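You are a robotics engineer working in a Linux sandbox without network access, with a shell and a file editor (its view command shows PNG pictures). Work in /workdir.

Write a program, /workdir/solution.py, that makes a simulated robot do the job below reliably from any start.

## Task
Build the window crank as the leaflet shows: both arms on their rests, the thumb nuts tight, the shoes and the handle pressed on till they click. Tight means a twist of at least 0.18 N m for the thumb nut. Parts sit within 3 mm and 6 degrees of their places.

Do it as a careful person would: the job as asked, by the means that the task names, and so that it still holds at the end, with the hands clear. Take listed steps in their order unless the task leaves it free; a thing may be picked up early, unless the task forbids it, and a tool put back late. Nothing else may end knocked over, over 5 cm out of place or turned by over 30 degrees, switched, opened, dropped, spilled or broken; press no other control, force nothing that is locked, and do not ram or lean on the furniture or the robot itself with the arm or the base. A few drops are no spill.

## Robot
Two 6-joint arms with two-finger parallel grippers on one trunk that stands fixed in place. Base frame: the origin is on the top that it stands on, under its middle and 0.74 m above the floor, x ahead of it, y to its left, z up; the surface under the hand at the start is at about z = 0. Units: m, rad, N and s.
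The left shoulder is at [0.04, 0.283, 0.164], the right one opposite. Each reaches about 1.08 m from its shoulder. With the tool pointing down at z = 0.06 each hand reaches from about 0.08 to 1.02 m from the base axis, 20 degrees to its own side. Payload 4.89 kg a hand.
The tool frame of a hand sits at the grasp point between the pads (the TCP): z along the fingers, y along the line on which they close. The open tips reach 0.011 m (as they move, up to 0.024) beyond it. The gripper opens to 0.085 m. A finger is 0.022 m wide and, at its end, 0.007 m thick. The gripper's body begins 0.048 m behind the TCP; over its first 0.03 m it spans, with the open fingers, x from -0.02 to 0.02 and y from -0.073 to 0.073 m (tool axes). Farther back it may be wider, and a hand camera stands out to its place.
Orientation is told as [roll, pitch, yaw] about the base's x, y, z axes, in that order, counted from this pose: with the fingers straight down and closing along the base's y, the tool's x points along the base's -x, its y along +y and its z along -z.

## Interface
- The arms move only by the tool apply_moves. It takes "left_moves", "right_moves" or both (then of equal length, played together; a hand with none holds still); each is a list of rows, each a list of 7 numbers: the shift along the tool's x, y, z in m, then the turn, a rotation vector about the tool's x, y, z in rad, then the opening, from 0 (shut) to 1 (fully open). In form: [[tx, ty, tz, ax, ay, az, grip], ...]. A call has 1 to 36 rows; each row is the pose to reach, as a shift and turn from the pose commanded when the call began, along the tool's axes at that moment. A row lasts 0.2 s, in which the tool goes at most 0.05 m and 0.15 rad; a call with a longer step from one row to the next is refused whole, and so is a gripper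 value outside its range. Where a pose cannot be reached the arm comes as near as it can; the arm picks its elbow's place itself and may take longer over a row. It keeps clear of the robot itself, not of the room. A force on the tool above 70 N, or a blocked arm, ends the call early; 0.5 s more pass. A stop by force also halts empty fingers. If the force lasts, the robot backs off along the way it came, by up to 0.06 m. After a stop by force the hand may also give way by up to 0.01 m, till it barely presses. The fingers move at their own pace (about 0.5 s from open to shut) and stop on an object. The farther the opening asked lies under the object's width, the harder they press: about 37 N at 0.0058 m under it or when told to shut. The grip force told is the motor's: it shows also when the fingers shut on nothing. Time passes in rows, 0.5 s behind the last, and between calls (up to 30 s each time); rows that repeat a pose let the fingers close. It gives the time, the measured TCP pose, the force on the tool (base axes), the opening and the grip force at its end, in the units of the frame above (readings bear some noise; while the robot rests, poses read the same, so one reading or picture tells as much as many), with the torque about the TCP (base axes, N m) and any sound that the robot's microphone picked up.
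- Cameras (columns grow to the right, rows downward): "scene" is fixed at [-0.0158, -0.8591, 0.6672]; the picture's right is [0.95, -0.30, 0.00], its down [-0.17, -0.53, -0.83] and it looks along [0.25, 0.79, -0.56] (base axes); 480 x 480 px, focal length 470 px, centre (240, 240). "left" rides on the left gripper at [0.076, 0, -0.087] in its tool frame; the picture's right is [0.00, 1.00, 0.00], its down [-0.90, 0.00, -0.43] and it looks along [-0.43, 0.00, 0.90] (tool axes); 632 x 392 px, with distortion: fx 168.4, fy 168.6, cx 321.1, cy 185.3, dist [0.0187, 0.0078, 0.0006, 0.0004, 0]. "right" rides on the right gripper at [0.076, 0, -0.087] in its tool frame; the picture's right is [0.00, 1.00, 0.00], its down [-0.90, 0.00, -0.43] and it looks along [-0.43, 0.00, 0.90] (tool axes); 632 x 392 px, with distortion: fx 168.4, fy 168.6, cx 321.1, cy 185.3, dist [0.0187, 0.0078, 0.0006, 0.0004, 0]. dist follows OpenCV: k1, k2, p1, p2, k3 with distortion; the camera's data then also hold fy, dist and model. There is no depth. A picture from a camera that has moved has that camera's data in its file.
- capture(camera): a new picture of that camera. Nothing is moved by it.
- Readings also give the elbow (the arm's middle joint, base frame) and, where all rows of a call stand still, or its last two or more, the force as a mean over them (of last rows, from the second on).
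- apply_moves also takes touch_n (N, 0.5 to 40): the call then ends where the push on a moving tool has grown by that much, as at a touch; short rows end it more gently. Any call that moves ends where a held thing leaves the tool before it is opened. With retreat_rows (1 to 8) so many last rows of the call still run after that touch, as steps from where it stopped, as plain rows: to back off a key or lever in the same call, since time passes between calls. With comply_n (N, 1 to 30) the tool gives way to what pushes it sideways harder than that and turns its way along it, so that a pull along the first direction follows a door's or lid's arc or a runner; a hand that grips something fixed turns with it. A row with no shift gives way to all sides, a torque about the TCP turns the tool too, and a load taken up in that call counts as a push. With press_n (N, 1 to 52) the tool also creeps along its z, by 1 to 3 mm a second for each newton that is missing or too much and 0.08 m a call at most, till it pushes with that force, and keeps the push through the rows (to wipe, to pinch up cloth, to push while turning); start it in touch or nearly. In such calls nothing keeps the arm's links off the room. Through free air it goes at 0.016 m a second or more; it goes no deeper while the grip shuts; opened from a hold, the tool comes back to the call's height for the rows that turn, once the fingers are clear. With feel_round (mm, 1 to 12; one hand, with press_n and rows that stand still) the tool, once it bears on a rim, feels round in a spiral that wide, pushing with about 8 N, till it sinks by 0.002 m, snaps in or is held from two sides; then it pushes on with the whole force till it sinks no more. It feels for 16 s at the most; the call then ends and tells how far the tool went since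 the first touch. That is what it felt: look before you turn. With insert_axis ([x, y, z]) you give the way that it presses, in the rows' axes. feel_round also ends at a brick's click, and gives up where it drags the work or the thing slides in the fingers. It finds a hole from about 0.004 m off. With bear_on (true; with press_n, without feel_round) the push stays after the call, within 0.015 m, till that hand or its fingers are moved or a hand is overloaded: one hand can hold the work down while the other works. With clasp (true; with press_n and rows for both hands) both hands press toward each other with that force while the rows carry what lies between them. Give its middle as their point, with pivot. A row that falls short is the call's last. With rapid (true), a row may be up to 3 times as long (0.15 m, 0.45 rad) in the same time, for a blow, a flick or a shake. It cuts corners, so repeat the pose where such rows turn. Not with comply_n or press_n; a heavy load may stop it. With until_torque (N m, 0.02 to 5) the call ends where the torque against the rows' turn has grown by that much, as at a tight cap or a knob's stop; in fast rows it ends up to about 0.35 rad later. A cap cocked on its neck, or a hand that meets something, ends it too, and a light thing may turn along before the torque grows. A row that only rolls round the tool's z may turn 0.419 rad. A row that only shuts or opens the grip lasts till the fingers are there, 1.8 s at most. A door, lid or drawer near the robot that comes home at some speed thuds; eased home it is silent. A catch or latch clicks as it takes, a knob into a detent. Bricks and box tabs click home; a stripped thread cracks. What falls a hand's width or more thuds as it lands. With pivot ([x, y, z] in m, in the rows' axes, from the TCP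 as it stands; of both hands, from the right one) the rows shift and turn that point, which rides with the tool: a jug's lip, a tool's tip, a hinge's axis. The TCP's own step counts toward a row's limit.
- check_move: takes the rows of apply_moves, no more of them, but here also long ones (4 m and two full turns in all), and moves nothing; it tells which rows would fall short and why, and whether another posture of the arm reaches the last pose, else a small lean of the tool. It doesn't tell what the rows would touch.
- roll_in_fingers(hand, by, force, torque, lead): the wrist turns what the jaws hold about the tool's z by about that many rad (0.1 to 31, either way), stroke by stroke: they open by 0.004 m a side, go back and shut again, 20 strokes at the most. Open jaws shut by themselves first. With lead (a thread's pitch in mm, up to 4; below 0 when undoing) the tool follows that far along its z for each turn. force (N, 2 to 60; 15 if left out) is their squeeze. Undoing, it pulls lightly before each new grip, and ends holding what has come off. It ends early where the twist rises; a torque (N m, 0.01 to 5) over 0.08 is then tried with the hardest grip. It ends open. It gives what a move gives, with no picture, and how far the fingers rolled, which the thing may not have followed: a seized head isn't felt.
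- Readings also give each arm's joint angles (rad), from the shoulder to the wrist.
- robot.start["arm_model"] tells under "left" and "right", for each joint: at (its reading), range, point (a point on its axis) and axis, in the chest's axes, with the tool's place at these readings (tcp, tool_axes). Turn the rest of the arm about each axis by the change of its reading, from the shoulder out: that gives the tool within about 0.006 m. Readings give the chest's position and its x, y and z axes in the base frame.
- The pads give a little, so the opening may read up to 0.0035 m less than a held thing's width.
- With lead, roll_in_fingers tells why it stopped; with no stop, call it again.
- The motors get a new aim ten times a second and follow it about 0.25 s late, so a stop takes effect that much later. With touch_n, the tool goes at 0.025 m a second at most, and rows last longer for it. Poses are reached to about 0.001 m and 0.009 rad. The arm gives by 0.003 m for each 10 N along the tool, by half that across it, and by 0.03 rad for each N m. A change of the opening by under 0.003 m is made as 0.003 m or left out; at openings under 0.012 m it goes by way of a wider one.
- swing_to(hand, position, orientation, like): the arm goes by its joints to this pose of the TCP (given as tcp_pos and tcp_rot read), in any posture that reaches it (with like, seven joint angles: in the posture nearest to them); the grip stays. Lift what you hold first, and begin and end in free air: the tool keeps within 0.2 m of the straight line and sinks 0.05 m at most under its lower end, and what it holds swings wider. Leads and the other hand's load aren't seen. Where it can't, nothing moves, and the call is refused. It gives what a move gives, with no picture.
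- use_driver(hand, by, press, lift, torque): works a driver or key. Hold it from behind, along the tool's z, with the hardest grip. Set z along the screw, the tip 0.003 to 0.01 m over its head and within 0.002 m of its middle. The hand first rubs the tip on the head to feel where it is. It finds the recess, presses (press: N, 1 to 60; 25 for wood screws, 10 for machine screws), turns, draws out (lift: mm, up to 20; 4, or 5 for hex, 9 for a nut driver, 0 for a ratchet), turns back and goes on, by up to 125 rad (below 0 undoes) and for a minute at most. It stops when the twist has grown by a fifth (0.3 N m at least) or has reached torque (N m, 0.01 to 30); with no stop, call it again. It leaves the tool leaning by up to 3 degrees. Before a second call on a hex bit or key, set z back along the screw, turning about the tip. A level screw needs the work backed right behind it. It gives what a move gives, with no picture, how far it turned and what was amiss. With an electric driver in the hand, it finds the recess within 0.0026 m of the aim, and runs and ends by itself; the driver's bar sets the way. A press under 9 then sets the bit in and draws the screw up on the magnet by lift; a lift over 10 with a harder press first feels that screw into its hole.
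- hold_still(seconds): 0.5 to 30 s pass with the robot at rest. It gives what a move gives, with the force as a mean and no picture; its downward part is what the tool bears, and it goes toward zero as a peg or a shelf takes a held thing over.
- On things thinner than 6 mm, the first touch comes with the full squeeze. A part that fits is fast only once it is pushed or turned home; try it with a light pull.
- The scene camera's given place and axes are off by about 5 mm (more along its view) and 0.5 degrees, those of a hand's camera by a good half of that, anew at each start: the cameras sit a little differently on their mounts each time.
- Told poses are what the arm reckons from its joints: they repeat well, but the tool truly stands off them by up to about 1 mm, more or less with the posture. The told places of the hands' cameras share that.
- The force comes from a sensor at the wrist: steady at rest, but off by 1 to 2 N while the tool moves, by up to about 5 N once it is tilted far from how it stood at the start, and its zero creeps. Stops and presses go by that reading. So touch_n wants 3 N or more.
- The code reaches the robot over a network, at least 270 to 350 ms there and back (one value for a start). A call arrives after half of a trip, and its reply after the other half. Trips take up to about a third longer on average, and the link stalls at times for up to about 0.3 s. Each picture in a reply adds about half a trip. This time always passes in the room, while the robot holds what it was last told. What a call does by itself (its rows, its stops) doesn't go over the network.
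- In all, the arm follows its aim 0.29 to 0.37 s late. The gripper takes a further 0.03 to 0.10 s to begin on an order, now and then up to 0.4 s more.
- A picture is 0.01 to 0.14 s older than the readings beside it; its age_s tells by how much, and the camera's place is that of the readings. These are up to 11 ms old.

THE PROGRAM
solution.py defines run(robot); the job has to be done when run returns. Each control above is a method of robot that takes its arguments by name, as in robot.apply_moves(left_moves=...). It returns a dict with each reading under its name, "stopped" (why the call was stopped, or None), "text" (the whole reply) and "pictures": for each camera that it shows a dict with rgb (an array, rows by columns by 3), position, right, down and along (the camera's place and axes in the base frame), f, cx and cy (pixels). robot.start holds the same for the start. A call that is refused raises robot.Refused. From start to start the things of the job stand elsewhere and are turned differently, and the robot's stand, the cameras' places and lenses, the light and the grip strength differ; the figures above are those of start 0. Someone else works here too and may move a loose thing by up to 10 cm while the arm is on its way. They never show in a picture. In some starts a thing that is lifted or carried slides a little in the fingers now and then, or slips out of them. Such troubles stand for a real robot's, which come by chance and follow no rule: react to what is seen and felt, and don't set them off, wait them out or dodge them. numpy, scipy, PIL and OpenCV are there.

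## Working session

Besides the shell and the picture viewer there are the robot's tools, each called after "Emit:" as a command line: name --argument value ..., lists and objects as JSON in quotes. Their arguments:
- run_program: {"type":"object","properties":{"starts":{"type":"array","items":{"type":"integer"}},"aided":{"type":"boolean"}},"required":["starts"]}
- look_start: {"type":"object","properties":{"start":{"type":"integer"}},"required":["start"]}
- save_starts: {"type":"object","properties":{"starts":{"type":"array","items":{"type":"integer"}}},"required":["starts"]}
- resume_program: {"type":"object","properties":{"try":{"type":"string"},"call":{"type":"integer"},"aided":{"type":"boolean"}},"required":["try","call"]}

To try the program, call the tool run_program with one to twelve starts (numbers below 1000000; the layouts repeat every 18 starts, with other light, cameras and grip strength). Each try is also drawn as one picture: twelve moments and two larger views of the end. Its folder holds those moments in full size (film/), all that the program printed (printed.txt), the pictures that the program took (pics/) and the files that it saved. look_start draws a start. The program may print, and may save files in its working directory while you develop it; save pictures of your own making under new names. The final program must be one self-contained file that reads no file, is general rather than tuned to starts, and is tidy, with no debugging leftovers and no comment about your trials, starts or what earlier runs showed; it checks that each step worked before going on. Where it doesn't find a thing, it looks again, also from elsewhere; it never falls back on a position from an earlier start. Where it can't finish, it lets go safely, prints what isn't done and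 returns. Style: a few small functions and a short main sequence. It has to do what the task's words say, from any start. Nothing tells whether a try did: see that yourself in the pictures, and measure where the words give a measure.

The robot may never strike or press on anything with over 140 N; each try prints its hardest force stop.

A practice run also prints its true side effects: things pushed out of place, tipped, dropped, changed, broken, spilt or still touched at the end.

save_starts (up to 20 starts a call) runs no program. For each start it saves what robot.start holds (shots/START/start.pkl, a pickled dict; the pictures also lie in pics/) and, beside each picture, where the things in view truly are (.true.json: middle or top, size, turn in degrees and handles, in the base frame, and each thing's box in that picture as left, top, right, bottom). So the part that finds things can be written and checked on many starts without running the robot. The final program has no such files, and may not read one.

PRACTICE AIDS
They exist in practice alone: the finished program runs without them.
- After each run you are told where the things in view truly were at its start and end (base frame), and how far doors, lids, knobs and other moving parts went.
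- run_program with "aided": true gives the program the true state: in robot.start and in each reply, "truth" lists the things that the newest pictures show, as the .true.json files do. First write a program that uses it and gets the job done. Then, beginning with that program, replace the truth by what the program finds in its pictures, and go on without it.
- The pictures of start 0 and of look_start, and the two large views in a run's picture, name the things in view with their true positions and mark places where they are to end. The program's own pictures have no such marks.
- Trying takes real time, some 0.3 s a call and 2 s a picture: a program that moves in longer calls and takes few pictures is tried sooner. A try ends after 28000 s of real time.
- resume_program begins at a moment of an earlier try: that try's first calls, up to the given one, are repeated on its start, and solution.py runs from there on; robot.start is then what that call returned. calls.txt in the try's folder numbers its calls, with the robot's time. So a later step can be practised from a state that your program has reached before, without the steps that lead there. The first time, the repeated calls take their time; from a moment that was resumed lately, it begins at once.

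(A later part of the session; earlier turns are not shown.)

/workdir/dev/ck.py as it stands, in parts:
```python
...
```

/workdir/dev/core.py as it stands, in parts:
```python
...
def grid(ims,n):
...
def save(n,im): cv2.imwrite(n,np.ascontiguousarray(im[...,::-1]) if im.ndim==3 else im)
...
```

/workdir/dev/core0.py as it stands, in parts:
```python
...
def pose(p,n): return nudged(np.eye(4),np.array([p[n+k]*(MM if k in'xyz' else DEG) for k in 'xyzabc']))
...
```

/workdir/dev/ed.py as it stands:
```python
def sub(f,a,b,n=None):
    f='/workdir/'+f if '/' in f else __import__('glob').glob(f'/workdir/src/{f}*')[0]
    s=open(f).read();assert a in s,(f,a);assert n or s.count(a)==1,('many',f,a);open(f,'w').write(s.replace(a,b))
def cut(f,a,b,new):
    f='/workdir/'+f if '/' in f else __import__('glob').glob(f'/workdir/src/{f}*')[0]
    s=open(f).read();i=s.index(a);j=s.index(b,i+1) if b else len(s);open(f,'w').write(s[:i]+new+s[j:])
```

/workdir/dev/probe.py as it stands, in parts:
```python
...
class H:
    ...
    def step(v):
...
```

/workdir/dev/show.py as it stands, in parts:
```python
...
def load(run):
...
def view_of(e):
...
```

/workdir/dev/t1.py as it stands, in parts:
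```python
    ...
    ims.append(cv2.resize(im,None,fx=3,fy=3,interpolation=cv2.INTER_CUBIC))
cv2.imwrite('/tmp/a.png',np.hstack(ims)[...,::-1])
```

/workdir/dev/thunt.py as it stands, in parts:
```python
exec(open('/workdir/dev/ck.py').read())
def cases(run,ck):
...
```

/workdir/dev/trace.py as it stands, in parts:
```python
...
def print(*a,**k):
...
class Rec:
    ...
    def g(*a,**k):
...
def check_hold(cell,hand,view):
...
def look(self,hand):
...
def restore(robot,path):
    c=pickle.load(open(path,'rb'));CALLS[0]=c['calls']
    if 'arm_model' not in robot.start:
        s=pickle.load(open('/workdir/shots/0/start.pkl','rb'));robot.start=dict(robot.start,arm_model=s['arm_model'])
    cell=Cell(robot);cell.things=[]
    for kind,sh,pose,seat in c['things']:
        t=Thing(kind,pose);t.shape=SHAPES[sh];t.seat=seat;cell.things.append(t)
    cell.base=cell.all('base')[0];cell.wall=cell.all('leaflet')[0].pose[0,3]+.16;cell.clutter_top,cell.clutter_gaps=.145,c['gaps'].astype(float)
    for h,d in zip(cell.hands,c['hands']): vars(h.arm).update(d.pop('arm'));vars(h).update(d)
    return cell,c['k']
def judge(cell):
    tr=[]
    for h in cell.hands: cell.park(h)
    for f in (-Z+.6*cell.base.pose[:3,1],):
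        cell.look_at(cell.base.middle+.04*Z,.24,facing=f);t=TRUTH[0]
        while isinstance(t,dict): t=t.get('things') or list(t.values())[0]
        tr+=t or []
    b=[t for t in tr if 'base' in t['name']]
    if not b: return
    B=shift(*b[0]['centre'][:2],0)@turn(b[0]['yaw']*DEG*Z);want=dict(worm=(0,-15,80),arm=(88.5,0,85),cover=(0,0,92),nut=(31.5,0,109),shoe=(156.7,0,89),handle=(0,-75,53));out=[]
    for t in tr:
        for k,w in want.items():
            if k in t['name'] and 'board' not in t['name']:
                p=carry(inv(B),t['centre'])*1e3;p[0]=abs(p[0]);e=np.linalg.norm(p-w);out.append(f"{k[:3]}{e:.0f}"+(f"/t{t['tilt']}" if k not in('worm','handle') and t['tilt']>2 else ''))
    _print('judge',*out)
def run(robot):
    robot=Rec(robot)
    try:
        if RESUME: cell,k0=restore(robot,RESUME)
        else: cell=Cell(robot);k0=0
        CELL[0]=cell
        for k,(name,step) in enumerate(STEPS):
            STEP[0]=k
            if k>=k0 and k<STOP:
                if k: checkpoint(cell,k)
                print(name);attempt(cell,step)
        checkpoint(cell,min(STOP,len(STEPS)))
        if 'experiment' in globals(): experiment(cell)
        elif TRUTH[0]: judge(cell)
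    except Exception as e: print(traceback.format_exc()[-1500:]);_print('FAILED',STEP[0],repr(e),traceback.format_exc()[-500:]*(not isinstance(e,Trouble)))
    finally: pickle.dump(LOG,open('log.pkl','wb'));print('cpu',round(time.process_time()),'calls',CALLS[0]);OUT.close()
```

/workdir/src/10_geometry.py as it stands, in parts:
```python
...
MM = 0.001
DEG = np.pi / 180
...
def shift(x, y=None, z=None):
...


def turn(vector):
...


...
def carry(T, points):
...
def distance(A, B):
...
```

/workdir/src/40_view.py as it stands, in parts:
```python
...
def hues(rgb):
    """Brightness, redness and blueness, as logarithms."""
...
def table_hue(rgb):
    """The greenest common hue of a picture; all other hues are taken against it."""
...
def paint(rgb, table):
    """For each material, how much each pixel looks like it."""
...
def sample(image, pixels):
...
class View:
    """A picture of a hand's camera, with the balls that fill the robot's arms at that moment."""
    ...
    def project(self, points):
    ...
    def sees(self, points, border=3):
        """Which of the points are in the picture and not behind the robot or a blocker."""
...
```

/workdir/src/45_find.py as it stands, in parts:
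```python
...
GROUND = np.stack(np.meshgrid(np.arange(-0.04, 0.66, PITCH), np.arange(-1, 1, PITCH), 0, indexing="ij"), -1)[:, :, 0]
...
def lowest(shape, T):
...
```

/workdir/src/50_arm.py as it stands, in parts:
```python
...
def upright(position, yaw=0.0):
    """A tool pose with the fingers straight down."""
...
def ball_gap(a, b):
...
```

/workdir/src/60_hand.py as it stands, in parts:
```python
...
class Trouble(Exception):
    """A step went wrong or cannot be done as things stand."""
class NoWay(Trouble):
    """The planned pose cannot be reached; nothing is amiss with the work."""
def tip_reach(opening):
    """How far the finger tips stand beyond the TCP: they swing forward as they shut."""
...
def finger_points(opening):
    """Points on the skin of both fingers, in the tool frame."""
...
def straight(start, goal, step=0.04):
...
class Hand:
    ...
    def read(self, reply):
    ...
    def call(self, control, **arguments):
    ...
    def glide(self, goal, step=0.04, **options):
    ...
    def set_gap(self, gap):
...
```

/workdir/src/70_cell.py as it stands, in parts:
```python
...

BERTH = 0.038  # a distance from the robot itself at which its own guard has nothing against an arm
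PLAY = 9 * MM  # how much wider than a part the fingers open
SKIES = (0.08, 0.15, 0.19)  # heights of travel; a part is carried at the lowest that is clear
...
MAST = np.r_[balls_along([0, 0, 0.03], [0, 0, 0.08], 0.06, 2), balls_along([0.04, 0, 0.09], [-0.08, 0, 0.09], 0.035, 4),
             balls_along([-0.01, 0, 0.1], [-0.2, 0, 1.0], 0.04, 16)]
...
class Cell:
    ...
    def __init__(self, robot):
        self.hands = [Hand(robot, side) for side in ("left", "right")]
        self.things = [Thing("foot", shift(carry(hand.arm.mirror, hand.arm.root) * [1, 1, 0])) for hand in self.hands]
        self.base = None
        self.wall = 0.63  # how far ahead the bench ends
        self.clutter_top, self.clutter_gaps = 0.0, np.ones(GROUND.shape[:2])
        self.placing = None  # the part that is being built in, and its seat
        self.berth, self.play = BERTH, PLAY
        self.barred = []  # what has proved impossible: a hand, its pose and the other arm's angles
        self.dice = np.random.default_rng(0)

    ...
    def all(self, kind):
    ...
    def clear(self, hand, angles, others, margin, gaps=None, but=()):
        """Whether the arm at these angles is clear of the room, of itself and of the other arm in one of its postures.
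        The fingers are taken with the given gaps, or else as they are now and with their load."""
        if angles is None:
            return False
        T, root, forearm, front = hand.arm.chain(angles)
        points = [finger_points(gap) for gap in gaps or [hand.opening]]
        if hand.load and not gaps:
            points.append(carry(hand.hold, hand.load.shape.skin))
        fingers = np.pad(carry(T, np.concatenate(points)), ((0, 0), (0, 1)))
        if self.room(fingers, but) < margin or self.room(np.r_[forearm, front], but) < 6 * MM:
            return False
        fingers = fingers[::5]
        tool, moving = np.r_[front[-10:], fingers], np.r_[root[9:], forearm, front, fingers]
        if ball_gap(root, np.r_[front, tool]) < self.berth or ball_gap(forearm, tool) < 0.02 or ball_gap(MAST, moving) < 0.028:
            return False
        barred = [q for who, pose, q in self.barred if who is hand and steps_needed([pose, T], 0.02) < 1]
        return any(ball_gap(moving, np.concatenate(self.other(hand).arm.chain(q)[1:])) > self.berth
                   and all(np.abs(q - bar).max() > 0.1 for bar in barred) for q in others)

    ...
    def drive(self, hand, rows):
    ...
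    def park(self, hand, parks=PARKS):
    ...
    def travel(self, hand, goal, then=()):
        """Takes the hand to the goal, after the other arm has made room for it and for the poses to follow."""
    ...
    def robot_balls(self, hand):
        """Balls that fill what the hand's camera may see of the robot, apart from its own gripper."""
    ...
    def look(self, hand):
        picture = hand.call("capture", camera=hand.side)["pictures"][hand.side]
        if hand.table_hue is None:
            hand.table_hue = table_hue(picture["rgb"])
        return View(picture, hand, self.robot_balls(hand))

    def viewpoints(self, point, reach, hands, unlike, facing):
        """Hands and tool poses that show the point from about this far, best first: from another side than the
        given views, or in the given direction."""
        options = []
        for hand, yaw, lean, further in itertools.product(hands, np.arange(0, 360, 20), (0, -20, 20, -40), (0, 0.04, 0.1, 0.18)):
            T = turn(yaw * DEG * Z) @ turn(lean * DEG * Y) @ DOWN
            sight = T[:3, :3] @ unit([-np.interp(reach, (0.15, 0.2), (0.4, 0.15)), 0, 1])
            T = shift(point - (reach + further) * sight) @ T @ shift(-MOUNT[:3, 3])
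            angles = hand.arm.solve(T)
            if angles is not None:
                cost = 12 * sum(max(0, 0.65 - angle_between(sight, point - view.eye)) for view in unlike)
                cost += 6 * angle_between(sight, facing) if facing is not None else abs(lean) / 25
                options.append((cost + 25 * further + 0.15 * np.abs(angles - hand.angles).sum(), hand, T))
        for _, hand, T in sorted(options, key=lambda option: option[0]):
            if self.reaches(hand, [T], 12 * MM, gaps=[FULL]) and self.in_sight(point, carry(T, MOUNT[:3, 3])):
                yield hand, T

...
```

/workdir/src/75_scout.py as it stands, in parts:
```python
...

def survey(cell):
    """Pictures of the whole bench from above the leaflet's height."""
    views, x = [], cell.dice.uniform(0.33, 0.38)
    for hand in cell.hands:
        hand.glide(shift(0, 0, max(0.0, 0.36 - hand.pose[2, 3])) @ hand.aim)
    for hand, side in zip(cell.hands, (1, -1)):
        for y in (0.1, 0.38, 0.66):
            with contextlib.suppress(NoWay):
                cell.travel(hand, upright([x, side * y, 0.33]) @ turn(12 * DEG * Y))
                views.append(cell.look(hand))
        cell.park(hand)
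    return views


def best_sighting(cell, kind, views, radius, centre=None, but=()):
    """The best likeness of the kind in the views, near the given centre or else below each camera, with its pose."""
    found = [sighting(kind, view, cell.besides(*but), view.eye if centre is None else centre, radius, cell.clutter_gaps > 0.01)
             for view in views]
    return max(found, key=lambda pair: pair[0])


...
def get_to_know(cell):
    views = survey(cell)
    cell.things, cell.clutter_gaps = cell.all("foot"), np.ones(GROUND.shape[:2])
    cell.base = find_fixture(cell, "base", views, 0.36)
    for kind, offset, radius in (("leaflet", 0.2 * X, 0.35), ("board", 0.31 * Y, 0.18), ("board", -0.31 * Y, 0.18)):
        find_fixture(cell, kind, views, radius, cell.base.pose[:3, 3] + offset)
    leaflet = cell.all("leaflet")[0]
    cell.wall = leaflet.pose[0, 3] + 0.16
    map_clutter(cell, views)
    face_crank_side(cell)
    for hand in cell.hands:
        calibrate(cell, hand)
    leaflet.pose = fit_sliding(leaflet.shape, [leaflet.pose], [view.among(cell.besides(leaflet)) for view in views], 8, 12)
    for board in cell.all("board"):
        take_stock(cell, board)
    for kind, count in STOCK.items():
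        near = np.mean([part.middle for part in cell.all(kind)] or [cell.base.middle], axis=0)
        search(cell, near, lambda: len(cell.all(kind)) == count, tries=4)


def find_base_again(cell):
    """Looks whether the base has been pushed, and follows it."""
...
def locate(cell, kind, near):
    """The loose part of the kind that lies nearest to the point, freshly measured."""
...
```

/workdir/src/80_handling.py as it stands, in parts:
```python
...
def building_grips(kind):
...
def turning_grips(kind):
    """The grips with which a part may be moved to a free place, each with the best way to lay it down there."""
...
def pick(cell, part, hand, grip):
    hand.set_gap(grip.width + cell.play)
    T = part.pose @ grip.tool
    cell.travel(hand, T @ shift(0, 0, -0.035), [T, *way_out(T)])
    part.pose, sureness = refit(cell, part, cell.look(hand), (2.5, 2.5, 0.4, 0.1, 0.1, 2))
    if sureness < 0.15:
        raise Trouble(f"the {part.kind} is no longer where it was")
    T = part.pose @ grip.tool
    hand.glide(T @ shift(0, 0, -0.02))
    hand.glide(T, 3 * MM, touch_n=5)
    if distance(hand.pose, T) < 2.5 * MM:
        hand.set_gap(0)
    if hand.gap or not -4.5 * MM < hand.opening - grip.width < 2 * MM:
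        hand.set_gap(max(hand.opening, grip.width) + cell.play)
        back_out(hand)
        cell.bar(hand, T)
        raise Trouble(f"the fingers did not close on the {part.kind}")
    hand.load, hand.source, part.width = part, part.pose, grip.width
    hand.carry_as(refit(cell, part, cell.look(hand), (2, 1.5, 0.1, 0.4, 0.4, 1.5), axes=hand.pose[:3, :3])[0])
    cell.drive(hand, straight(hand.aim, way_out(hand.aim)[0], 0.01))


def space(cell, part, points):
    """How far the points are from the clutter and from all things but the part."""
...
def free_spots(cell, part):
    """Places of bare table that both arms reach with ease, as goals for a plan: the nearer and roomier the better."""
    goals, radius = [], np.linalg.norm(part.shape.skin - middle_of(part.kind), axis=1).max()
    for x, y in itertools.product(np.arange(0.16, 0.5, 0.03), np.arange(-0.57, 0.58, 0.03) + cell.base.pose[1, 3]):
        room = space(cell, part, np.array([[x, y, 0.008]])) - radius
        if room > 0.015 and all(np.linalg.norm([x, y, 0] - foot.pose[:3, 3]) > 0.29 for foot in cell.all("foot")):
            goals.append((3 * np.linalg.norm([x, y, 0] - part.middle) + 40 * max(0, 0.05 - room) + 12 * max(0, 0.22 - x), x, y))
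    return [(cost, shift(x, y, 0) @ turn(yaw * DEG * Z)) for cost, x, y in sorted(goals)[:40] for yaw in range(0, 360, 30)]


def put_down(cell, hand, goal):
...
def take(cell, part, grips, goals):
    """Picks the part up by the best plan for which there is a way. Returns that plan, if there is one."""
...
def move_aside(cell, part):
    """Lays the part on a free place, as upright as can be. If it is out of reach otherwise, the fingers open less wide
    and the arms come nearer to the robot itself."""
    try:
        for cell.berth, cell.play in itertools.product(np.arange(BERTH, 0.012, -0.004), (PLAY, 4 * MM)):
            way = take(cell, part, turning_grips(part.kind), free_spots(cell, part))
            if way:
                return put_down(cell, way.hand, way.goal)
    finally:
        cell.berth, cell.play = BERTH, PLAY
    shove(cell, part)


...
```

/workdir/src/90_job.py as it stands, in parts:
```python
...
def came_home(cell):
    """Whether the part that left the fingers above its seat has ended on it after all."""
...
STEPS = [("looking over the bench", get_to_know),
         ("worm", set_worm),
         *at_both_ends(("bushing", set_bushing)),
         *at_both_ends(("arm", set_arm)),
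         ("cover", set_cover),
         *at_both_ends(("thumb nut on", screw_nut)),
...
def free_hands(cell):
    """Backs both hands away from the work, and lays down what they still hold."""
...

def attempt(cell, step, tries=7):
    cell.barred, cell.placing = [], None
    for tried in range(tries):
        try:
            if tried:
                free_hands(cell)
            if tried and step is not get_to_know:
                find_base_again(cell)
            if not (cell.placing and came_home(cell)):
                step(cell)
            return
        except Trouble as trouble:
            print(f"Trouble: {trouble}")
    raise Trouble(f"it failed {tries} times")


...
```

View /workdir/start0/pics/000_scene.png

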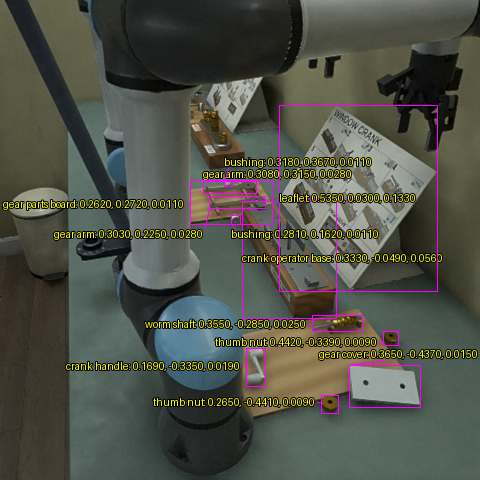

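```bash
cd /workdir && grep -v "refit base\|picked\|objection" runs/042_start135/trace.txt | sed -E 's/ +/ /g' | sed -z -E 's/\n hunt [a-z]+ (-?[0-9.]+)/ h\1/g' | cut -c1-170 | awk '/notice/{n++; if(n<3||prev!=substr($0,index($0,"s "))) print; prev=substr($0,index($0,"s ")); next}{print}' | head -100
```

```text
looking over the bench
 cal left skew[-0. 0. -0.] base[258.3 43.9 1. ] yaw136.4
 cal right skew[ 0. -0.6 0. ] base[258.3 43.9 1. ] yaw136.4
 #66 notice 8s arm[314 418] arm[324 330] bus[180 412] bus[202 348]
 #72 notice 6s arm[314 418] arm[324 330] bus[180 412] bus[202 348] nut[ 192 -352] nut[ 216 -186]
== step 1 at call 108
worm
 #120 notice 2s arm[314 418] arm[324 330] bus[180 412] bus[202 348] nut[ 192 -352] nut[ 216 -186] sho[204 272] sho[156 312]
 #163 notice 3s arm[314 418] arm[324 330] bus[180 412] bus[202 348] nut[ 192 -352] nut[ 216 -186] sho[204 272] sho[156 312] cov[ 254 -284] han[ 168 -284]
 #173 notice 1s arm[314 418] arm[324 330] bus[180 412] bus[202 348] nut[ 192 -352] nut[ 216 -186] sho[204 272] sho[156 312] cov[ 254 -284] han[ 168 -284] h0.91 h0.77
 #191 HUNT worm False b[-134. 52.2 151.2] 22s ERR[-35.8 148. 126.6] t90/35
 #197 inspect worm False [326.9 -96.8 142.8] tilt35 2s ERR[-35.8 148. 126.6] t90/35
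Trouble: no loose worm was found
 #203 notice 1s arm[314 418] arm[324 330] bus[180 412] bus[202 348] nut[ 192 -352] nut[ 216 -186] sho[204 272] sho[156 312] cov[ 254 -284] han[ 168 -284]
 #220 notice 1s arm[314 418] arm[324 330] bus[180 412] bus[202 348] nut[ 192 -352] nut[ 216 -186] sho[204 272] sho[156 312] cov[ 254 -284] han[ 168 -284] wor[ 352 -236] h
 #240 HUNT worm True b[-262.6 136.7 24.7] 26s ERR[-1. -1. -0.5] t90/1
 #249 inspect worm True [ 369.4 -235.9 24.8] tilt0 10s ERR[-0.8 -0.6 -0.2] t90/0
 plan worm 0s left cost-0.0 lean0/0 goal[257.9 43.8 80.9] tilt0
 #253 refit worm d[-0.6 -0.1 -0.1] r[-0. -0. 0.3] s0.43 ERR[-1.4 -0.8 -0.3] t90/0
 #257 refit worm held d[0.3 1.2 0. ] r[ 0. -0. 0.4] s0.37 ERR[-1.1 0.9 0.3] t90/0
 #261 HOLD worm x52 d[ 1.2 -0. 0.5] r[ 0. -0.3 -0.3] ev-21>14 ERR[0.4 0.5 0.6] t90/1 1s
 entered 8.5
 short -2.2
 sits worm [ 0. 0.1 -1.2] [ 0.8 -0. -0.4] 0.51
== step 2 at call 271
bushing
 #279 inspect bushing False [202. 348. 12.] tilt0 1s ERR[ 0. -1. -3.] t0/0
 #286 inspect bushing False [180. 412. 12.] tilt0 1s ERR[ 0. 1. -3.] t0/0
 #289 notice 0s arm[314 418] arm[324 330] nut[ 192 -352] nut[ 216 -186] sho[204 272] sho[156 312] cov[ 254 -284] han[ 168 -284]
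 #335 notice 0s arm[314 418] arm[324 330] nut[ 192 -352] nut[ 216 -186] sho[204 272] sho[156 312] cov[ 254 -284] han[ 168 -284] bus[176 408] bus[198 344] h0.38
 #349 HUNT bushing False b[ 310.7 -206.9 9.6] 8s ERR[-4. -3. -3.] t0/0
 #355 inspect bushing False [176. 408. 12.] tilt0 1s ERR[-4. -3. -3.] t0/0 h0.51
 #364 HUNT bushing False b[ 250.7 -175.7 9.9] 7s ERR[-4. -5. -3.] t0/0
 #370 inspect bushing False [198. 344. 12.] tilt0 1s ERR[-4. -5. -3.] t0/0
 #373 notice 0s arm[314 418] arm[324 330] nut[ 192 -352] nut[ 216 -186] sho[204 272] sho[156 312] cov[ 254 -284] han[ 168 -284]
 #411 notice 0s arm[314 418] arm[324 330] nut[ 192 -352] nut[ 216 -186] sho[204 272] sho[156 312] cov[ 254 -284] han[ 168 -284] bus[176 412] bus[198 348] h2.78 h2.61
 #430 HUNT bushing True b[ 251. -181.6 13.3] 22s ERR[-0.2 -0.5 0.5] t0/180
 #439 inspect bushing False [201.8 348.5 15.5] tilt180 1s ERR[-0.2 -0.5 0.5] t0/180
 plan bushing 1s right cost0.5 lean0/0 goal[280. 194. 7.] tilt0
 #443 refit bushing d[-0.3 1.2 0.1] r[ 0. -0. -0.] s0.75 ERR[-0.4 0.7 0.6] t0/0
 #447 refit bushing held d[-0.2 -0.2 0. ] r[-0. -0.2 -0. ] s0.45 ERR[-0.9 -0.6 -0.6] t0/0 h0.73
 #463 HUNT bushing False b[ 87.9 -123.5 5.5] 10s ERR[-0.1 1. 1.2] t0/0
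 #469 inspect bushing False [279.9 194. 7.2] tilt0 1s ERR[-0.1 1. 1.2] t0/0 h0.59
 #478 HUNT bushing False b[ 313.5 -209.8 9.6] 9s ERR[-4. 1. -3.] t0/0
 #489 inspect bushing False [176. 412. 12.] tilt0 2s ERR[-4. 1. -3.] t0/0
 #492 notice 0s arm[314 418] arm[324 330] nut[ 192 -352] nut[ 216 -186] sho[204 272] sho[156 312] cov[ 254 -284] han[ 168 -284]
 #508 notice 0s arm[314 418] arm[324 330] nut[ 192 -352] nut[ 216 -186] sho[204 272] sho[156 312] cov[ 254 -284] han[ 168 -284] bus[280 192] h3.17 h2.70
 #526 HUNT bushing True b[ 87.3 -121.6 4.9] 24s ERR[-1. -0.8 0.6] t0/179
 #532 inspect bushing True [279.3 192.4 6.7] tilt0 3s ERR[-0.7 -0.6 0.7] t0/0
 plan bushing 0s left cost0.4 lean0/0 goal[281. 21.8 90.3] tilt0
 #536 refit bushing d[-0.6 0.1 0.1] r[-0. -0. 0.] s0.67 ERR[-1.3 -0.5 0.9] t0/0
 #540 refit bushing held d[-0.1 -0.6 0. ] r[-0.1 -0. -0. ] s0.30 ERR[ 1.1 -1.4 -0.9] t0/0
 #544 INJECTED drop at row 6
Trouble: the bushing slipped out of the fingers
 sits bushing [-1.5 0.5 0.7] [-0. -0.1 -0. ] 0.03
 sits bushing [ 0.5 -2.1 2.1] [-0. 0.1 0. ] 0.04
 sits bushing [ 3. -1.8 1.5] [-0.1 -0.1 0. ] 0.07 h2.51 h2.18
 #575 HUNT bushing True b[ 16.1 -72.8 5.4] 22s ERR[-0. -0.1 0.5] t0/1
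 #581 inspect bushing True [296.6 108.1 6.7] tilt0 4s ERR[-0.4 0.1 0.7] t0/0
 plan bushing 0s right cost0.9 lean15/15 goal[281.2 22. 90.2] tilt0
 #587 refit bushing d[ 0.6 1.1 -0.1] r[ 0. -0. 0.] s0.70 ERR[0.2 1.1 0.6] t0/0
 #591 refit bushing held d[-0.3 0.6 -0. ] r[-0.1 0.1 -0.3] s0.30 ERR[-1.2 0.7 -0.9] t0/0
 #595 HOLD bushing x1 d[0.9 0.3 0.4] r[ 0. -2. 0.] ev0>12 ERR[-0.4 0.6 -0.6] t0/2 0s
 entered 39.1
 short 15.6
 sits bushing [0.3 1.7 0.6] [-0.2 0.3 -0. ] 0.59
== step 3 at call 605
bushing
 #609 notice 0s arm[314 418] arm[324 330] nut[ 192 -352] nut[ 216 -186] sho[204 272] sho[156 312] cov[ 254 -284] han[ 168 -284]
 #629 notice 0s arm[314 418] arm[324 330] nut[ 192 -352] nut[ 216 -186] sho[204 272] sho[156 312] cov[ 254 -284] han[ 168 -284] bus[178 408] h0.38
 #642 HUNT bushing False b[ 309.1 -208. 9.5] 9s ERR[-2. -3. -3.] t0/0
 #649 inspect bushing False [178. 408. 12.] tilt0 1s ERR[-2. -3. -3.] t0/0
 #652 notice 0s arm[314 418] arm[324 330] nut[ 192 -352] nut[ 216 -186] sho[204 272] sho[156 312] cov[ 254 -284] han[ 168 -284]
 #697 notice 0s arm[314 418] arm[324 330] nut[ 192 -352] nut[ 216 -186] sho[204 272] sho[156 312] cov[ 254 -284] han[ 168 -284] bus[176 408] h0.29
 #711 HUNT bushing False b[ 310.6 -206.6 9.5] 9s ERR[-4. -3. -3.] t0/0
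 #717 inspect bushing False [176. 408. 12.] tilt0 1s ERR[-4. -3. -3.] t0/0
 #720 notice 0s arm[314 418] arm[324 330] nut[ 192 -352] nut[ 216 -186] sho[204 272] sho[156 312] cov[ 254 -284] han[ 168 -284]
 #765 notice 0s arm[314 418] arm[324 330] nut[ 192 -352] nut[ 216 -186] sho[204 272] sho[156 312] cov[ 254 -284] han[ 168 -284] bus[176 408] h0.32
 #778 HUNT bushing False b[ 310.6 -206.6 9.5] 8s ERR[-4. -3. -3.] t0/0
 #784 inspect bushing False [176. 408. 12.] tilt0 1s ERR[-4. -3. -3.] t0/0
 #787 notice 0s arm[314 418] arm[324 330] nut[ 192 -352] nut[ 216 -186] sho[204 272] sho[156 312] cov[ 254 -284] han[ 168 -284]
 #831 notice 0s arm[314 418] arm[324 330] nut[ 192 -352] nut[ 216 -186] sho[204 272] sho[156 312] cov[ 254 -284] han[ 168 -284] bus[176 408] h0.33
 #845 HUNT bushing False b[ 310.6 -206.6 9.5] 8s ERR[-4. -3. -3.] t0/0
 #851 inspect bushing False [176. 408. 12.] tilt0 1s ERR[-4. -3. -3.] t0/0
 #854 notice 0s arm[314 418] arm[324 330] nut[ 192 -352] nut[ 216 -186] sho[204 272] sho[156 312] cov[ 254 -284] han[ 168 -284]
 #899 notice 0s arm[314 418] arm[324 330] nut[ 192 -352] nut[ 216 -186] sho[204 272] sho[156 312] cov[ 254 -284] han[ 168 -284] bus[176 408] h0.64
 #914 HUNT bushing False b[ 310.6 -206.6 9.5] 10s ERR[-4. -3. -3.] t0/0
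 #920 inspect bushing False [176. 408. 12.] tilt0 1s ERR[-4. -3. -3.] t0/0
Trouble: no loose bushing was found
 #929 notice 0s arm[314 418] arm[324 330] nut[ 192 -352] nut[ 216 -186] sho[204 272] sho[156 312] cov[ 254 -284] han[ 168 -284]
 #935 notice 0s arm[314 418] arm[324 330] nut[ 192 -352] nut[ 216 -186] sho[204 272] sho[156 312] cov[ 254 -284] han[ 168 -284] bus[182 414] h2.95 h1.72
 #953 HUNT bushing True b[ 310.6 -211.1 19.3] 20s ERR[-0.9 -0.6 6.9] t0/179
 #959 inspect bushing True [179.4 410.2 15.3] tilt180 3s ERR[-0.6 -0.8 0.3] t0/180
 plan bushing 2s right cost1.7 lean15/15 goal[340. 223.5 6.5] tilt0
 #966 refit bushing d[-0.4 1.3 -0.1] r[ 0. -0. -0.] s0.76 ERR[-1.1 0.5 0.2] t0/0
 #970 refit bushing held d[ 0.1 0.2 -0. ] r[-0. -0.2 0. ] s0.49 ERR[-1. -0. 0.1] t0/0
 #974 INJECTED drop at row 11
Trouble: the bushing slipped out of the fingers h0.70
 #991 HUNT bushing False b[ 98.8 -202.3 10.1] 9s ERR[ 42.3 -65.3 -19. ] t0/0
 #997 inspect bushing False [326.3 258.7 12. ] tilt0 1s ERR[ 42.3 -65.3 -19. ] t0/0
```

```bash
cd /workdir && cat src/40_view.py | sed -n 1,75p; cat > /tmp/v.py <<'E'
exec(open('/workdir/dev/ck.py').read())
L=load('042_135');cs=sorted(L)
print([(c,L[c]['side'][0]) for c in cs if c<300]);print({e['side']:e['hue'] for e in L.values()})
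ims=[]
first={}
for c in cs: first.setdefault(L[c]['side'],c)
for c in [first['left'],first['right'],[c for c in cs if c<=72][-1],[c for c in cs if c<=279][-1],[c for c in cs if c<=286][-1],532]:
    im=view_of(L[c]).picture['rgb'].copy();cv2.putText(im,f"{c} {L[c]['side']}",(4,14),0,.5,(255,255,0));ims.append(im)
save('/tmp/a.png',grid(ims,2))
E
./py /tmp/v.py
```

```text
# ---------------------------------------------------------------- pictures

MOUNT = frame([0.0762, 0, -0.0865], [-0.4305, 0, 0.9026], Y)
TONES = np.array([[0.33, 0.34, 0.33], [1, -1, 0], [0.5, 0.5, -1]], np.float32)
MATERIALS = ("table", "wood", "brass", "grey", "white", "black")


def hues(rgb):
    """Brightness, redness and blueness, as logarithms."""
    r, g, b = np.log(cv2.GaussianBlur(rgb.astype(np.float32), (0, 0), 0.7) + 4).transpose(2, 0, 1)
    return g, r - g, b - g


def table_hue(rgb):
    """The greenest common hue of a picture; all other hues are taken against it."""
    _, red, blue = hues(rgb)
    steps = np.arange(-0.5, 0.3, 0.01)
    counts = cv2.GaussianBlur(np.histogram2d(red.ravel(), blue.ravel(), [steps, steps])[0], (0, 0), 1)
    best = np.argmax(counts * np.exp(-20 * np.maximum(steps[:-1, None], -0.22)))
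    return steps[list(np.unravel_index(best, counts.shape))] + 0.005


def paint(rgb, table):
    """For each material, how much each pixel looks like it."""
    light, red, blue = hues(rgb)
    red, blue = red - np.float32(table[0]), blue - np.float32(table[1])

    def near(r, b, r_range, b_range):
        return np.exp(-((red - r) / r_range) ** 4 - ((blue - b) / b_range) ** 4)

    table, wood, grey = near(0, 0, 0.045, 0.07), near(0.35, -0.27, 0.14, 0.2), near(0.115, 0.03, 0.065, 0.14)
    ground = table + wood + np.float32(1e-3)
    light = light - cv2.blur(light * ground, (41, 41)) / cv2.blur(ground, (41, 41))
    white = np.clip(0.5 + (light + 0.1) / 0.3, 0, 1)
    black = np.clip(0.5 - (light + 0.2) / 0.3, 0, 1) * near(0.11, 0.03, 0.09, 0.17)
    brass = np.clip(0.5 - (blue + 0.55) / 0.15, 0, 1)
    return dict(zip(MATERIALS, (table, wood, brass, grey, grey * white, black)))


def sample(image, pixels):
    return cv2.remap(image, np.atleast_3d(pixels).astype(np.float32), None, cv2.INTER_LINEAR)


class View:
    """A picture of a hand's camera, with the balls that fill the robot's arms at that moment."""

    def __init__(self, picture, hand, balls):
        self.picture, self.hand, self.balls = picture, hand, balls
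        self.tool = frame(picture["position"], picture["along"], picture["right"]) @ inv(MOUNT)
        self.blockers = [(gripper_shape(hand.opening), self.tool)]

    def among(self, things):
        """Names the things that may hide what is looked for next."""
        self.blockers[1:] = [(thing.shape, thing.pose) for thing in things if "board" not in thing.kind]
        return self

    def slopes(self):
        tones = cv2.GaussianBlur(cv2.transform(self.picture["rgb"].astype(np.float32), TONES), (0, 0), 0.8)
        return np.dstack([cv2.Sobel(tones, -1, *way, scale=1 / 8) for way in ((1, 0), (0, 1))])

    def faint(self):
        """The slope that an edge needs to stand out from the grain."""
        return 4 + 1.5 * np.median(np.abs(self.slopes[::3, ::3, 0]))

    def materials(self):
        return paint(self.picture["rgb"], self.hand.table_hue)

    @property
    def camera(self):
        return self.tool @ self.hand.mount

    @property
[(7, 'l'), (10, 'l'), (13, 'l'), (18, 'r'), (21, 'r'), (24, 'r'), (29, 'r'), (32, 'l'), (35, 'l'), (38, 'l'), (43, 'l'), (46, 'l'), (51, 'r'), (54, 'r'), (57, 'r'), (60, 'r'), (63, 'l'), (66, 'l'), (69, 'r'), (72, 'r'), (75, 'r'), (78, 'r'), (81, 'r'), (84, 'r'), (87, 'r'), (90, 'r'), (93, 'r'), (96, 'r'), (99, 'r'), (102, 'r'), (105, 'r'), (108, 'r'), (111, 'r'), (114, 'r'), (117, 'r'), (120, 'l'), (123, 'r'), (126, 'l'), (129, 'r'), (132, 'l'), (135, 'r'), (138, 'l'), (141, 'r'), (144, 'r'), (147, 'r'), (152, 'r'), (155, 'r'), (158, 'r'), (163, 'l'), (167, 'l'), (170, 'r'), (173, 'l'), (176, 'r'), (179, 'r'), (182, 'r'), (185, 'r'), (188, 'r'), (191, 'r'), (194, 'r'), (197, 'r'), (200, 'r'), (203, 'r'), (206, 'r'), (209, 'r'), (214, 'r'), (220, 'l'), (223, 'l'), (226, 'l'), (229, 'l'), (232, 'l'), (235, 'l'), (240, 'l'), (243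, 'l'), (246, 'l'), (249, 'l'), (253, 'l'), (257, 'l'), (261, 'l'), (271, 'l'), (276, 'r'), (279, 'r'), (283, 'r'), (286, 'r'), (289, 'r'), (292, 'r'), (295, 'r')]
{'left': array([-0.1, -0.1]), 'right': array([-0.3,  0. ])}
```

View /tmp/a.png

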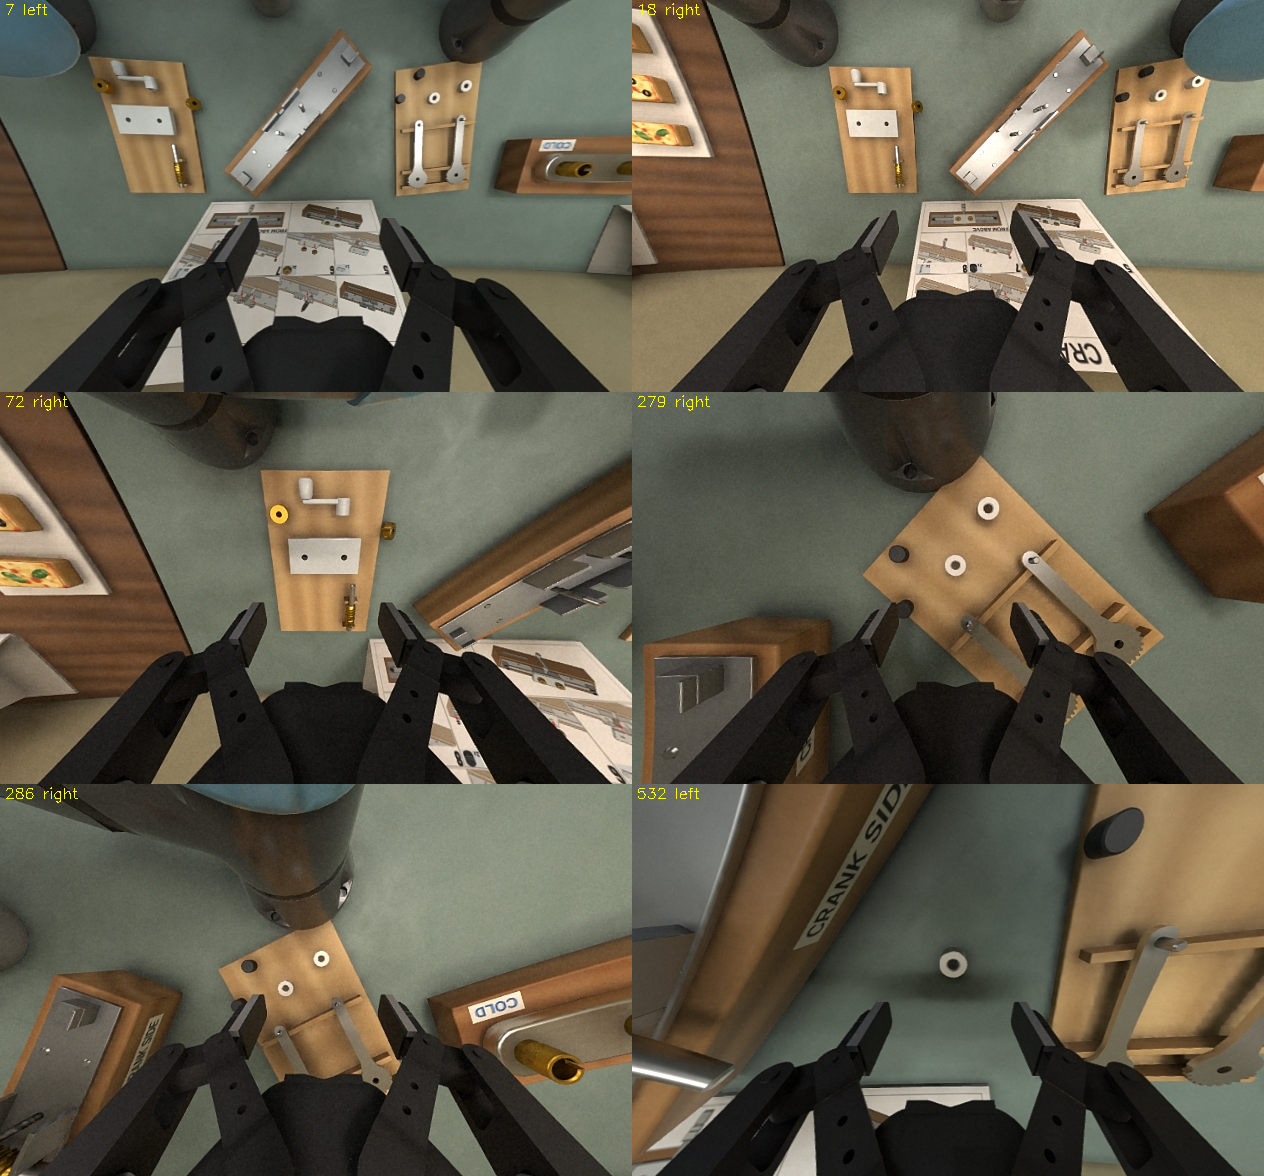

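```bash
cd /workdir && sed -n 75,125p src/40_view.py; cat > /tmp/hue.py <<'E'
exec(open('/workdir/dev/ck.py').read())
def new(views,k=20):
    points=GROUND[:270:3,::3].reshape(-1,3)
    found=np.concatenate([sample(np.dstack(hues(v.picture["rgb"])[1:]),v.project(points[v.sees(points)])[None])[0] for v in views])
    steps = np.arange(-0.5, 0.3, 0.01)
    counts = cv2.GaussianBlur(np.histogram2d(*found.T, [steps, steps])[0], (0, 0), 1)
    w=counts * np.exp(-k * np.maximum(steps[:-1, None], -0.22))
    i=np.unravel_index(np.argmax(w), counts.shape);w2=w.copy();w2[max(0,i[0]-6):i[0]+7,max(0,i[1]-8):i[1]+9]=0
    return steps[list(i)] + 0.005,w2.max()/w.max()
np.set_printoptions(precision=3)
R=[]
for p in sorted(glob.glob('/workdir/runs/0[234]*/log.pkl')):
    if not os.path.exists(p.replace('log.pkl','ck1.pkl')) or not os.path.exists(p.replace('log.pkl','trace.txt')) or 'looking over' not in open(p.replace('log.pkl','trace.txt')).read(200): continue
    run=p.split('/')[-2].replace('_start','_');L=load(run);cs=sorted(L)[:6]
    for side in('left','right'):
        es=[L[c] for c in cs if L[c]['side']==side][:3]
        if not es: continue
        vs=[view_of(e) for e in es];n,r=new(vs);o=es[0]['hue'];R.append([*o,*n,r,new(vs,10)[1],new(vs,5)[1],np.abs(new(vs,10)[0]-n).max()])
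        if np.abs(n-o).max()>.021: print(run,side,o,n,r)
R=np.array(R);print(len(R));print(np.percentile(R,[0,5,50,95,100],axis=0));print(np.percentile(R[:,2:4]-R[:,:2],[5,25,50,75,95],axis=0))
E
./py /tmp/hue.py | grep -v pictures
```

```text
    @property
    def eye(self):
        return self.camera[:3, 3]

    def project(self, points):
        lens = self.picture
        x, y, z = np.moveaxis(carry(inv(self.camera), points), -1, 0)
        x, y = np.array([x, y]) / np.maximum(z, 1e-3)
        k1, k2, p1, p2, k3 = lens["dist"]
        r2 = np.minimum(x * x + y * y, 9)
        gain = 1 + r2 * (k1 + r2 * (k2 + r2 * k3))
        return np.stack([lens["f"] * (x * gain + 2 * p1 * x * y + p2 * (r2 + 2 * x * x)) + lens["cx"] - 0.5,
                         lens["fy"] * (y * gain + 2 * p2 * x * y + p1 * (r2 + 2 * y * y)) + lens["cy"] - 0.5], -1)

    def hidden_by(self, shape, T, points, margin):
        eye = self.eye
        rays, offset = points - eye, T[:3, 3] - eye
        sideways = offset @ offset - (rays @ offset) ** 2 / (rays * rays).sum(1)
        hidden = sideways < (shape.size + margin) ** 2
        hidden[hidden] = shape.hides(T, points[hidden], eye, margin).any(0)
        return hidden

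    def sees(self, points, border=3):
        """Which of the points are in the picture and not behind the robot or a blocker."""
        pixels = self.project(points)
        seen = ((pixels > border) & (pixels < np.array(self.picture["rgb"].shape[1::-1]) - 1 - border)).all(1)
        for shape, T in self.blockers:
            seen[seen] = ~self.hidden_by(shape, T, points[seen], 1.5 * MM)
        rays, spans = (points[seen] - self.eye).astype(np.float32), self.balls[:, :3] - self.eye
        far = np.linalg.norm(rays, axis=1, keepdims=True)
        grazing = np.sqrt(np.maximum((spans * spans).sum(1) - self.balls[:, 3] ** 2, 0))
        seen[seen] = ~((rays / far @ spans.T.astype(np.float32) > grazing) & (far > grazing - 0.03)).any(1)
        return seen

    def edges(self, shape, T, reach):
        """Looks for the shape's edges within reach pixels of where they should be. For each point: its place,
        the pixels that it moves across its edge for a shift, the pixels that it is off, and the edge's clarity."""
        points, tangents = shape.edges(T, self.eye)
        keep = self.sees(points, reach + 2)
        keep[keep] = ~shape.hides(T, points[keep], self.eye).any(0)
        points, tangents = points[keep], tangents[keep]
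        if not len(points):
            return points, points, np.zeros(0), np.zeros(0)
        pixels = self.project(points)
        rates = (self.project(points[:, None] + 1e-5 * np.eye(3)) - pixels[:, None]) / 1e-5
        normals = np.einsum("ni,nij->nj", tangents, rates) @ [[0, 1], [-1, 0]]
        normals /= np.linalg.norm(normals, axis=1, keepdims=True) + 1e-9
        offsets = np.arange(-reach - 0.5, reach + 0.6, 0.5)
        slopes = sample(self.slopes, pixels[:, None] + offsets[:, None] * normals[:, None])
        across = slopes[..., :3] * normals[:, None, :1] + slopes[..., 3:] * normals[:, None, 1:]
        strength = np.linalg.norm(across, axis=2)
042_135 right [-0.255  0.025] [-0.045 -0.145] 0.015867378685990245
132
[[-0.255 -0.185 -0.165 -0.175  0.007  0.02   0.033  0.   ]
 [-0.155 -0.155 -0.145 -0.149  0.008  0.024  0.039  0.   ]
 [-0.115 -0.115 -0.105 -0.115  0.013  0.036  0.064  0.   ]
 [-0.065 -0.075 -0.055 -0.065  0.02   0.05   0.084  0.01 ]
 [ 0.015  0.025  0.015 -0.035  0.057  0.154  0.254  0.01 ]]
[[0.   0.  ]
 [0.   0.  ]
 [0.   0.  ]
 [0.01 0.01]
 [0.01 0.01]]
```

```bash
cd /workdir && python3 - <<'E'
exec(open('dev/ed.py').read())
cut('40','def table_hue(','def paint(','''def table_hue(views, points):
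    """The greenest common hue that the views show at the points; all other hues are taken against it."""
    found = [sample(np.dstack(hues(view.picture["rgb"])[1:]), view.project(points[view.sees(points)])[None])[0] for view in views]
    steps = np.arange(-0.5, 0.3, 0.01)
    counts = cv2.GaussianBlur(np.histogram2d(*np.concatenate(found).T, [steps, steps])[0], (0, 0), 1)
    best = np.argmax(counts * np.exp(-15 * np.maximum(steps[:-1, None], -0.2)))
    return steps[list(np.unravel_index(best, counts.shape))] + 0.005


''')
cut('70','        picture = hand.call("capture"','    def viewpoints','''        return View(hand.call("capture", camera=hand.side)["pictures"][hand.side], hand, self.robot_balls(hand))

''')
cut('75','def survey(','def best_sighting','''def survey(cell, hand, side):
    """Pictures of one side of the bench from above the leaflet's height."""
    views, x = [], cell.dice.uniform(0.33, 0.38)
    for y in (0.1, 0.38, 0.66):
        with contextlib.suppress(NoWay):
            cell.travel(hand, upright([x, side * y, 0.33]) @ turn(12 * DEG * Y))
            views.append(cell.look(hand))
    cell.park(hand)
    if not views:
        raise NoWay(f"the {hand.side} hand cannot look over the bench")
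    hand.table_hue = table_hue(views, GROUND[:270:3, ::3].reshape(-1, 3))
    return views


''')
sub('75','''    views = survey(cell)
''','''    for hand in cell.hands:
        hand.glide(shift(0, 0, max(0.0, 0.36 - hand.pose[2, 3])) @ hand.aim)
    views = survey(cell, cell.hands[0], 1) + survey(cell, cell.hands[1], -1)
''')
sub('70','''        if ball_gap(root, np.r_[front, tool]) < self.berth or ball_gap(forearm, tool) < 0.02 or ball_gap(MAST, moving) < 0.028:
''','''        if min(ball_gap(root, np.r_[front, tool]), ball_gap(MAST, moving) + 0.022) < self.berth or ball_gap(forearm, tool) < 0.02:
''')
sub('80','''    if distance(hand.pose, T) < 2.5 * MM:
        hand.set_gap(0)
''','''    if distance(hand.pose, T) < 2.5 * MM:
        if part.kind == "arm" and carry(T, finger_points(grip.width))[:, 2].min() > lowest(part.shape, part.pose):
            hand.glide(shift(-0.004 * Z) @ T, MM, touch_n=4)  # an arm is so thin that the tips must reach what it lies on
        hand.set_gap(0)
''')
sub('80','''    """Places of bare table that both arms reach with ease, as goals for a plan: the nearer and roomier the better."""''',
'''    """Other places of bare table that the arms reach with ease, as goals for a plan: the nearer and roomier the better."""''')
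sub('80','''        room = space(cell, part, np.array([[x, y, 0.008]])) - radius
        if room > 0.015 and all(np.linalg.norm([x, y, 0] - foot.pose[:3, 3]) > 0.29 for foot in cell.all("foot")):
            goals.append((3 * np.linalg.norm([x, y, 0] - part.middle) + 40 * max(0, 0.05 - room) + 12 * max(0, 0.22 - x), x, y))
''','''        room, far = space(cell, part, np.array([[x, y, 0.008]])) - radius, np.linalg.norm([x, y, 0] - part.middle)
        if room > 0.015 and far > 0.045 and all(np.linalg.norm([x, y, 0] - foot.pose[:3, 3]) > 0.29 for foot in cell.all("foot")):
            goals.append((3 * far + 40 * max(0, 0.05 - room) + 12 * max(0, 0.22 - x) + 0.1 * cell.dice.random(), x, y))
''')
sub('80','''    try:
        for cell.berth, cell.play in itertools.product(np.arange(BERTH, 0.012, -0.004), (PLAY, 4 * MM)):
''','''    berth = cell.berth
    try:
        for cell.berth, cell.play in itertools.product(BERTHS[BERTHS <= berth], (PLAY, 4 * MM)):
''')
sub('80','cell.berth, cell.play = BERTH, PLAY','cell.berth, cell.play = berth, PLAY')
sub('70','''BERTH = 0.038  # a distance from the robot itself at which its own guard has nothing against an arm
''','''BERTHS = np.arange(38, 12, -4) * MM  # distances of an arm from the robot itself; its guard has nothing against the first
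''')
sub('70','self.berth, self.play = BERTH, PLAY','self.berth, self.play = BERTHS[0], PLAY')
cut('90','def attempt(','def run(','''def attempt(cell, step, tries=10):
    """Tries a step until it works, with the arms nearer to the robot itself each time."""
    cell.barred, cell.placing = [], None
    for tried in range(tries):
        cell.berth = BERTHS[:tried + 1][-1]
        try:
            if tried:
                free_hands(cell)
            if tried and step is not get_to_know:
                find_base_again(cell)
            if not (cell.placing and came_home(cell)):
                step(cell)
            return
        except Trouble as trouble:
            print(f"Trouble: {trouble}")
    raise Trouble(f"it failed {tries} times")


''')
sub('dev/trace.py','''    finally: pickle.dump(LOG''','''    finally:
        for e in LOG: e['hue']=[h.table_hue for h in cell.hands if h.side==e['side']][0]
        pickle.dump(LOG''')
E
grep -n "BERTH\b" src/*.py dev/*.py; sed -n '/def get_to_know/,/^def find_base_again/p' src/75_scout.py
```

```text
def get_to_know(cell):
    for hand in cell.hands:
        hand.glide(shift(0, 0, max(0.0, 0.36 - hand.pose[2, 3])) @ hand.aim)
    views = survey(cell, cell.hands[0], 1) + survey(cell, cell.hands[1], -1)
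    cell.things, cell.clutter_gaps = cell.all("foot"), np.ones(GROUND.shape[:2])
    cell.base = find_fixture(cell, "base", views, 0.36)
    for kind, offset, radius in (("leaflet", 0.2 * X, 0.35), ("board", 0.31 * Y, 0.18), ("board", -0.31 * Y, 0.18)):
        find_fixture(cell, kind, views, radius, cell.base.pose[:3, 3] + offset)
    leaflet = cell.all("leaflet")[0]
    cell.wall = leaflet.pose[0, 3] + 0.16
    map_clutter(cell, views)
    face_crank_side(cell)
    for hand in cell.hands:
        calibrate(cell, hand)
    leaflet.pose = fit_sliding(leaflet.shape, [leaflet.pose], [view.among(cell.besides(leaflet)) for view in views], 8, 12)
    for board in cell.all("board"):
        take_stock(cell, board)
    for kind, count in STOCK.items():
        near = np.mean([part.middle for part in cell.all(kind)] or [cell.base.middle], axis=0)
        search(cell, near, lambda: len(cell.all(kind)) == count, tries=4)


def find_base_again(cell):
```

```bash
cd /workdir && python3 - <<'E'
exec(open('dev/ed.py').read())
sub('dev/trace.py','''    return cell,c['k']''','''    for h in cell.hands:
        if distance(h.aim,h.pose)>.004: h.aim,h.gap=h.pose,h.opening
    return cell,c['k']''')
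E
cat > /tmp/x.py <<'E'
def experiment(cell):
    hand=cell.hands[0];free_hands(cell)
    for k in range(8):
        try:
            part=locate(cell,'arm',np.array([.2,0,0]))
            way=take(cell,part,building_grips('arm')+[g for g in turning_grips('arm') if 0],[(c,g@shift(-.05,0,.001)) for c,g in free_spots(cell,part)])
            print('  held',way.hand.hold[:3,3]*1e3,'tips',tip_reach(.016)*1e3)
            cell.drive(way.hand,straight(way.hand.aim,shift(.1*Z)@way.hand.aim));check_hold(cell,way.hand,cell.look(way.hand))
            put_down(cell,way.hand,way.goal)
        except Trouble as t: print('Trouble',t);free_hands(cell)
    for k in (4,5): attempt(cell,STEPS[k][1])
E
./mk /workdir/runs/042_start137/ck4.pkl 4 /tmp/x.py
```

```text
        except Trouble as t: print('Trouble',t);free_hands(cell)
    for k in (4,5): attempt(cell,STEPS[k][1])
```

Emit:
resume_program --try "042_start137" --call 302 --aided true

```text
start 137: the program ran to its end; ended at 1558 s after 402 calls; force stops 0; side effects: none; picture: runs/046_start137/film.png
truly, at the start (base frame, m): crank operator base middle [0.386, -0.065, 0.056], turned -87.0 degrees; bushing middle [0.247, 0.181, 0.015], turned 57.0 degrees; gear arm middle [0.373, 0.27, 0.028], turned 180.0 degrees; bushing middle [0.263, 0.333, 0.006], turned -40.0 degrees; gear arm middle [0.373, 0.18, 0.028], turned 180.0 degrees; worm shaft middle [0.402, -0.346, 0.025], turned -91.0 degrees; gear cover middle [0.324, -0.441, 0.018], turned -118.0 degrees; slide shoe middle [0.188, 0.174, 0.016], turned 110.0 degrees; thumb nut middle [0.22, -0.315, 0.018], turned -89.0 degrees; slide shoe middle [0.171, 0.272, 0.007], turned 140.0 degrees; thumb nut middle [0.33, -0.295, 0.012], turned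 -36.0 degrees; crank handle middle [0.215, -0.392, 0.019], turned -21.0 degrees; leaflet middle [0.59, -0.08, 0.133], turned -90.0 degrees; gear parts board middle [0.33, 0.225, 0.011], turned -90.0 degrees
truly, at the end (base frame, m): crank operator base middle [0.386, -0.065, 0.056], turned -87.0 degrees; gear arm middle [0.381, 0.023, 0.085], turned 93.0 degrees; gear arm middle [0.391, -0.154, 0.085], turned -87.0 degrees; worm shaft middle [0.371, -0.066, 0.08], turned -87.0 degrees; gear cover middle [0.324, -0.441, 0.018], turned -118.0 degrees; thumb nut middle [0.22, -0.315, 0.018], turned -89.0 degrees; thumb nut middle [0.33, -0.295, 0.012], turned -36.0 degrees; crank handle middle [0.215, -0.392, 0.019], turned -22.0 degrees; leaflet middle [0.59, -0.08, 0.133], turned -90.0 degrees; worm parts board middle [0.326, -0.394, 0.013], turned -91.0 degrees; gear parts board middle [0.33, 0.225, 0.011], turned -90.0 degrees
cpu 169 calls 625
```

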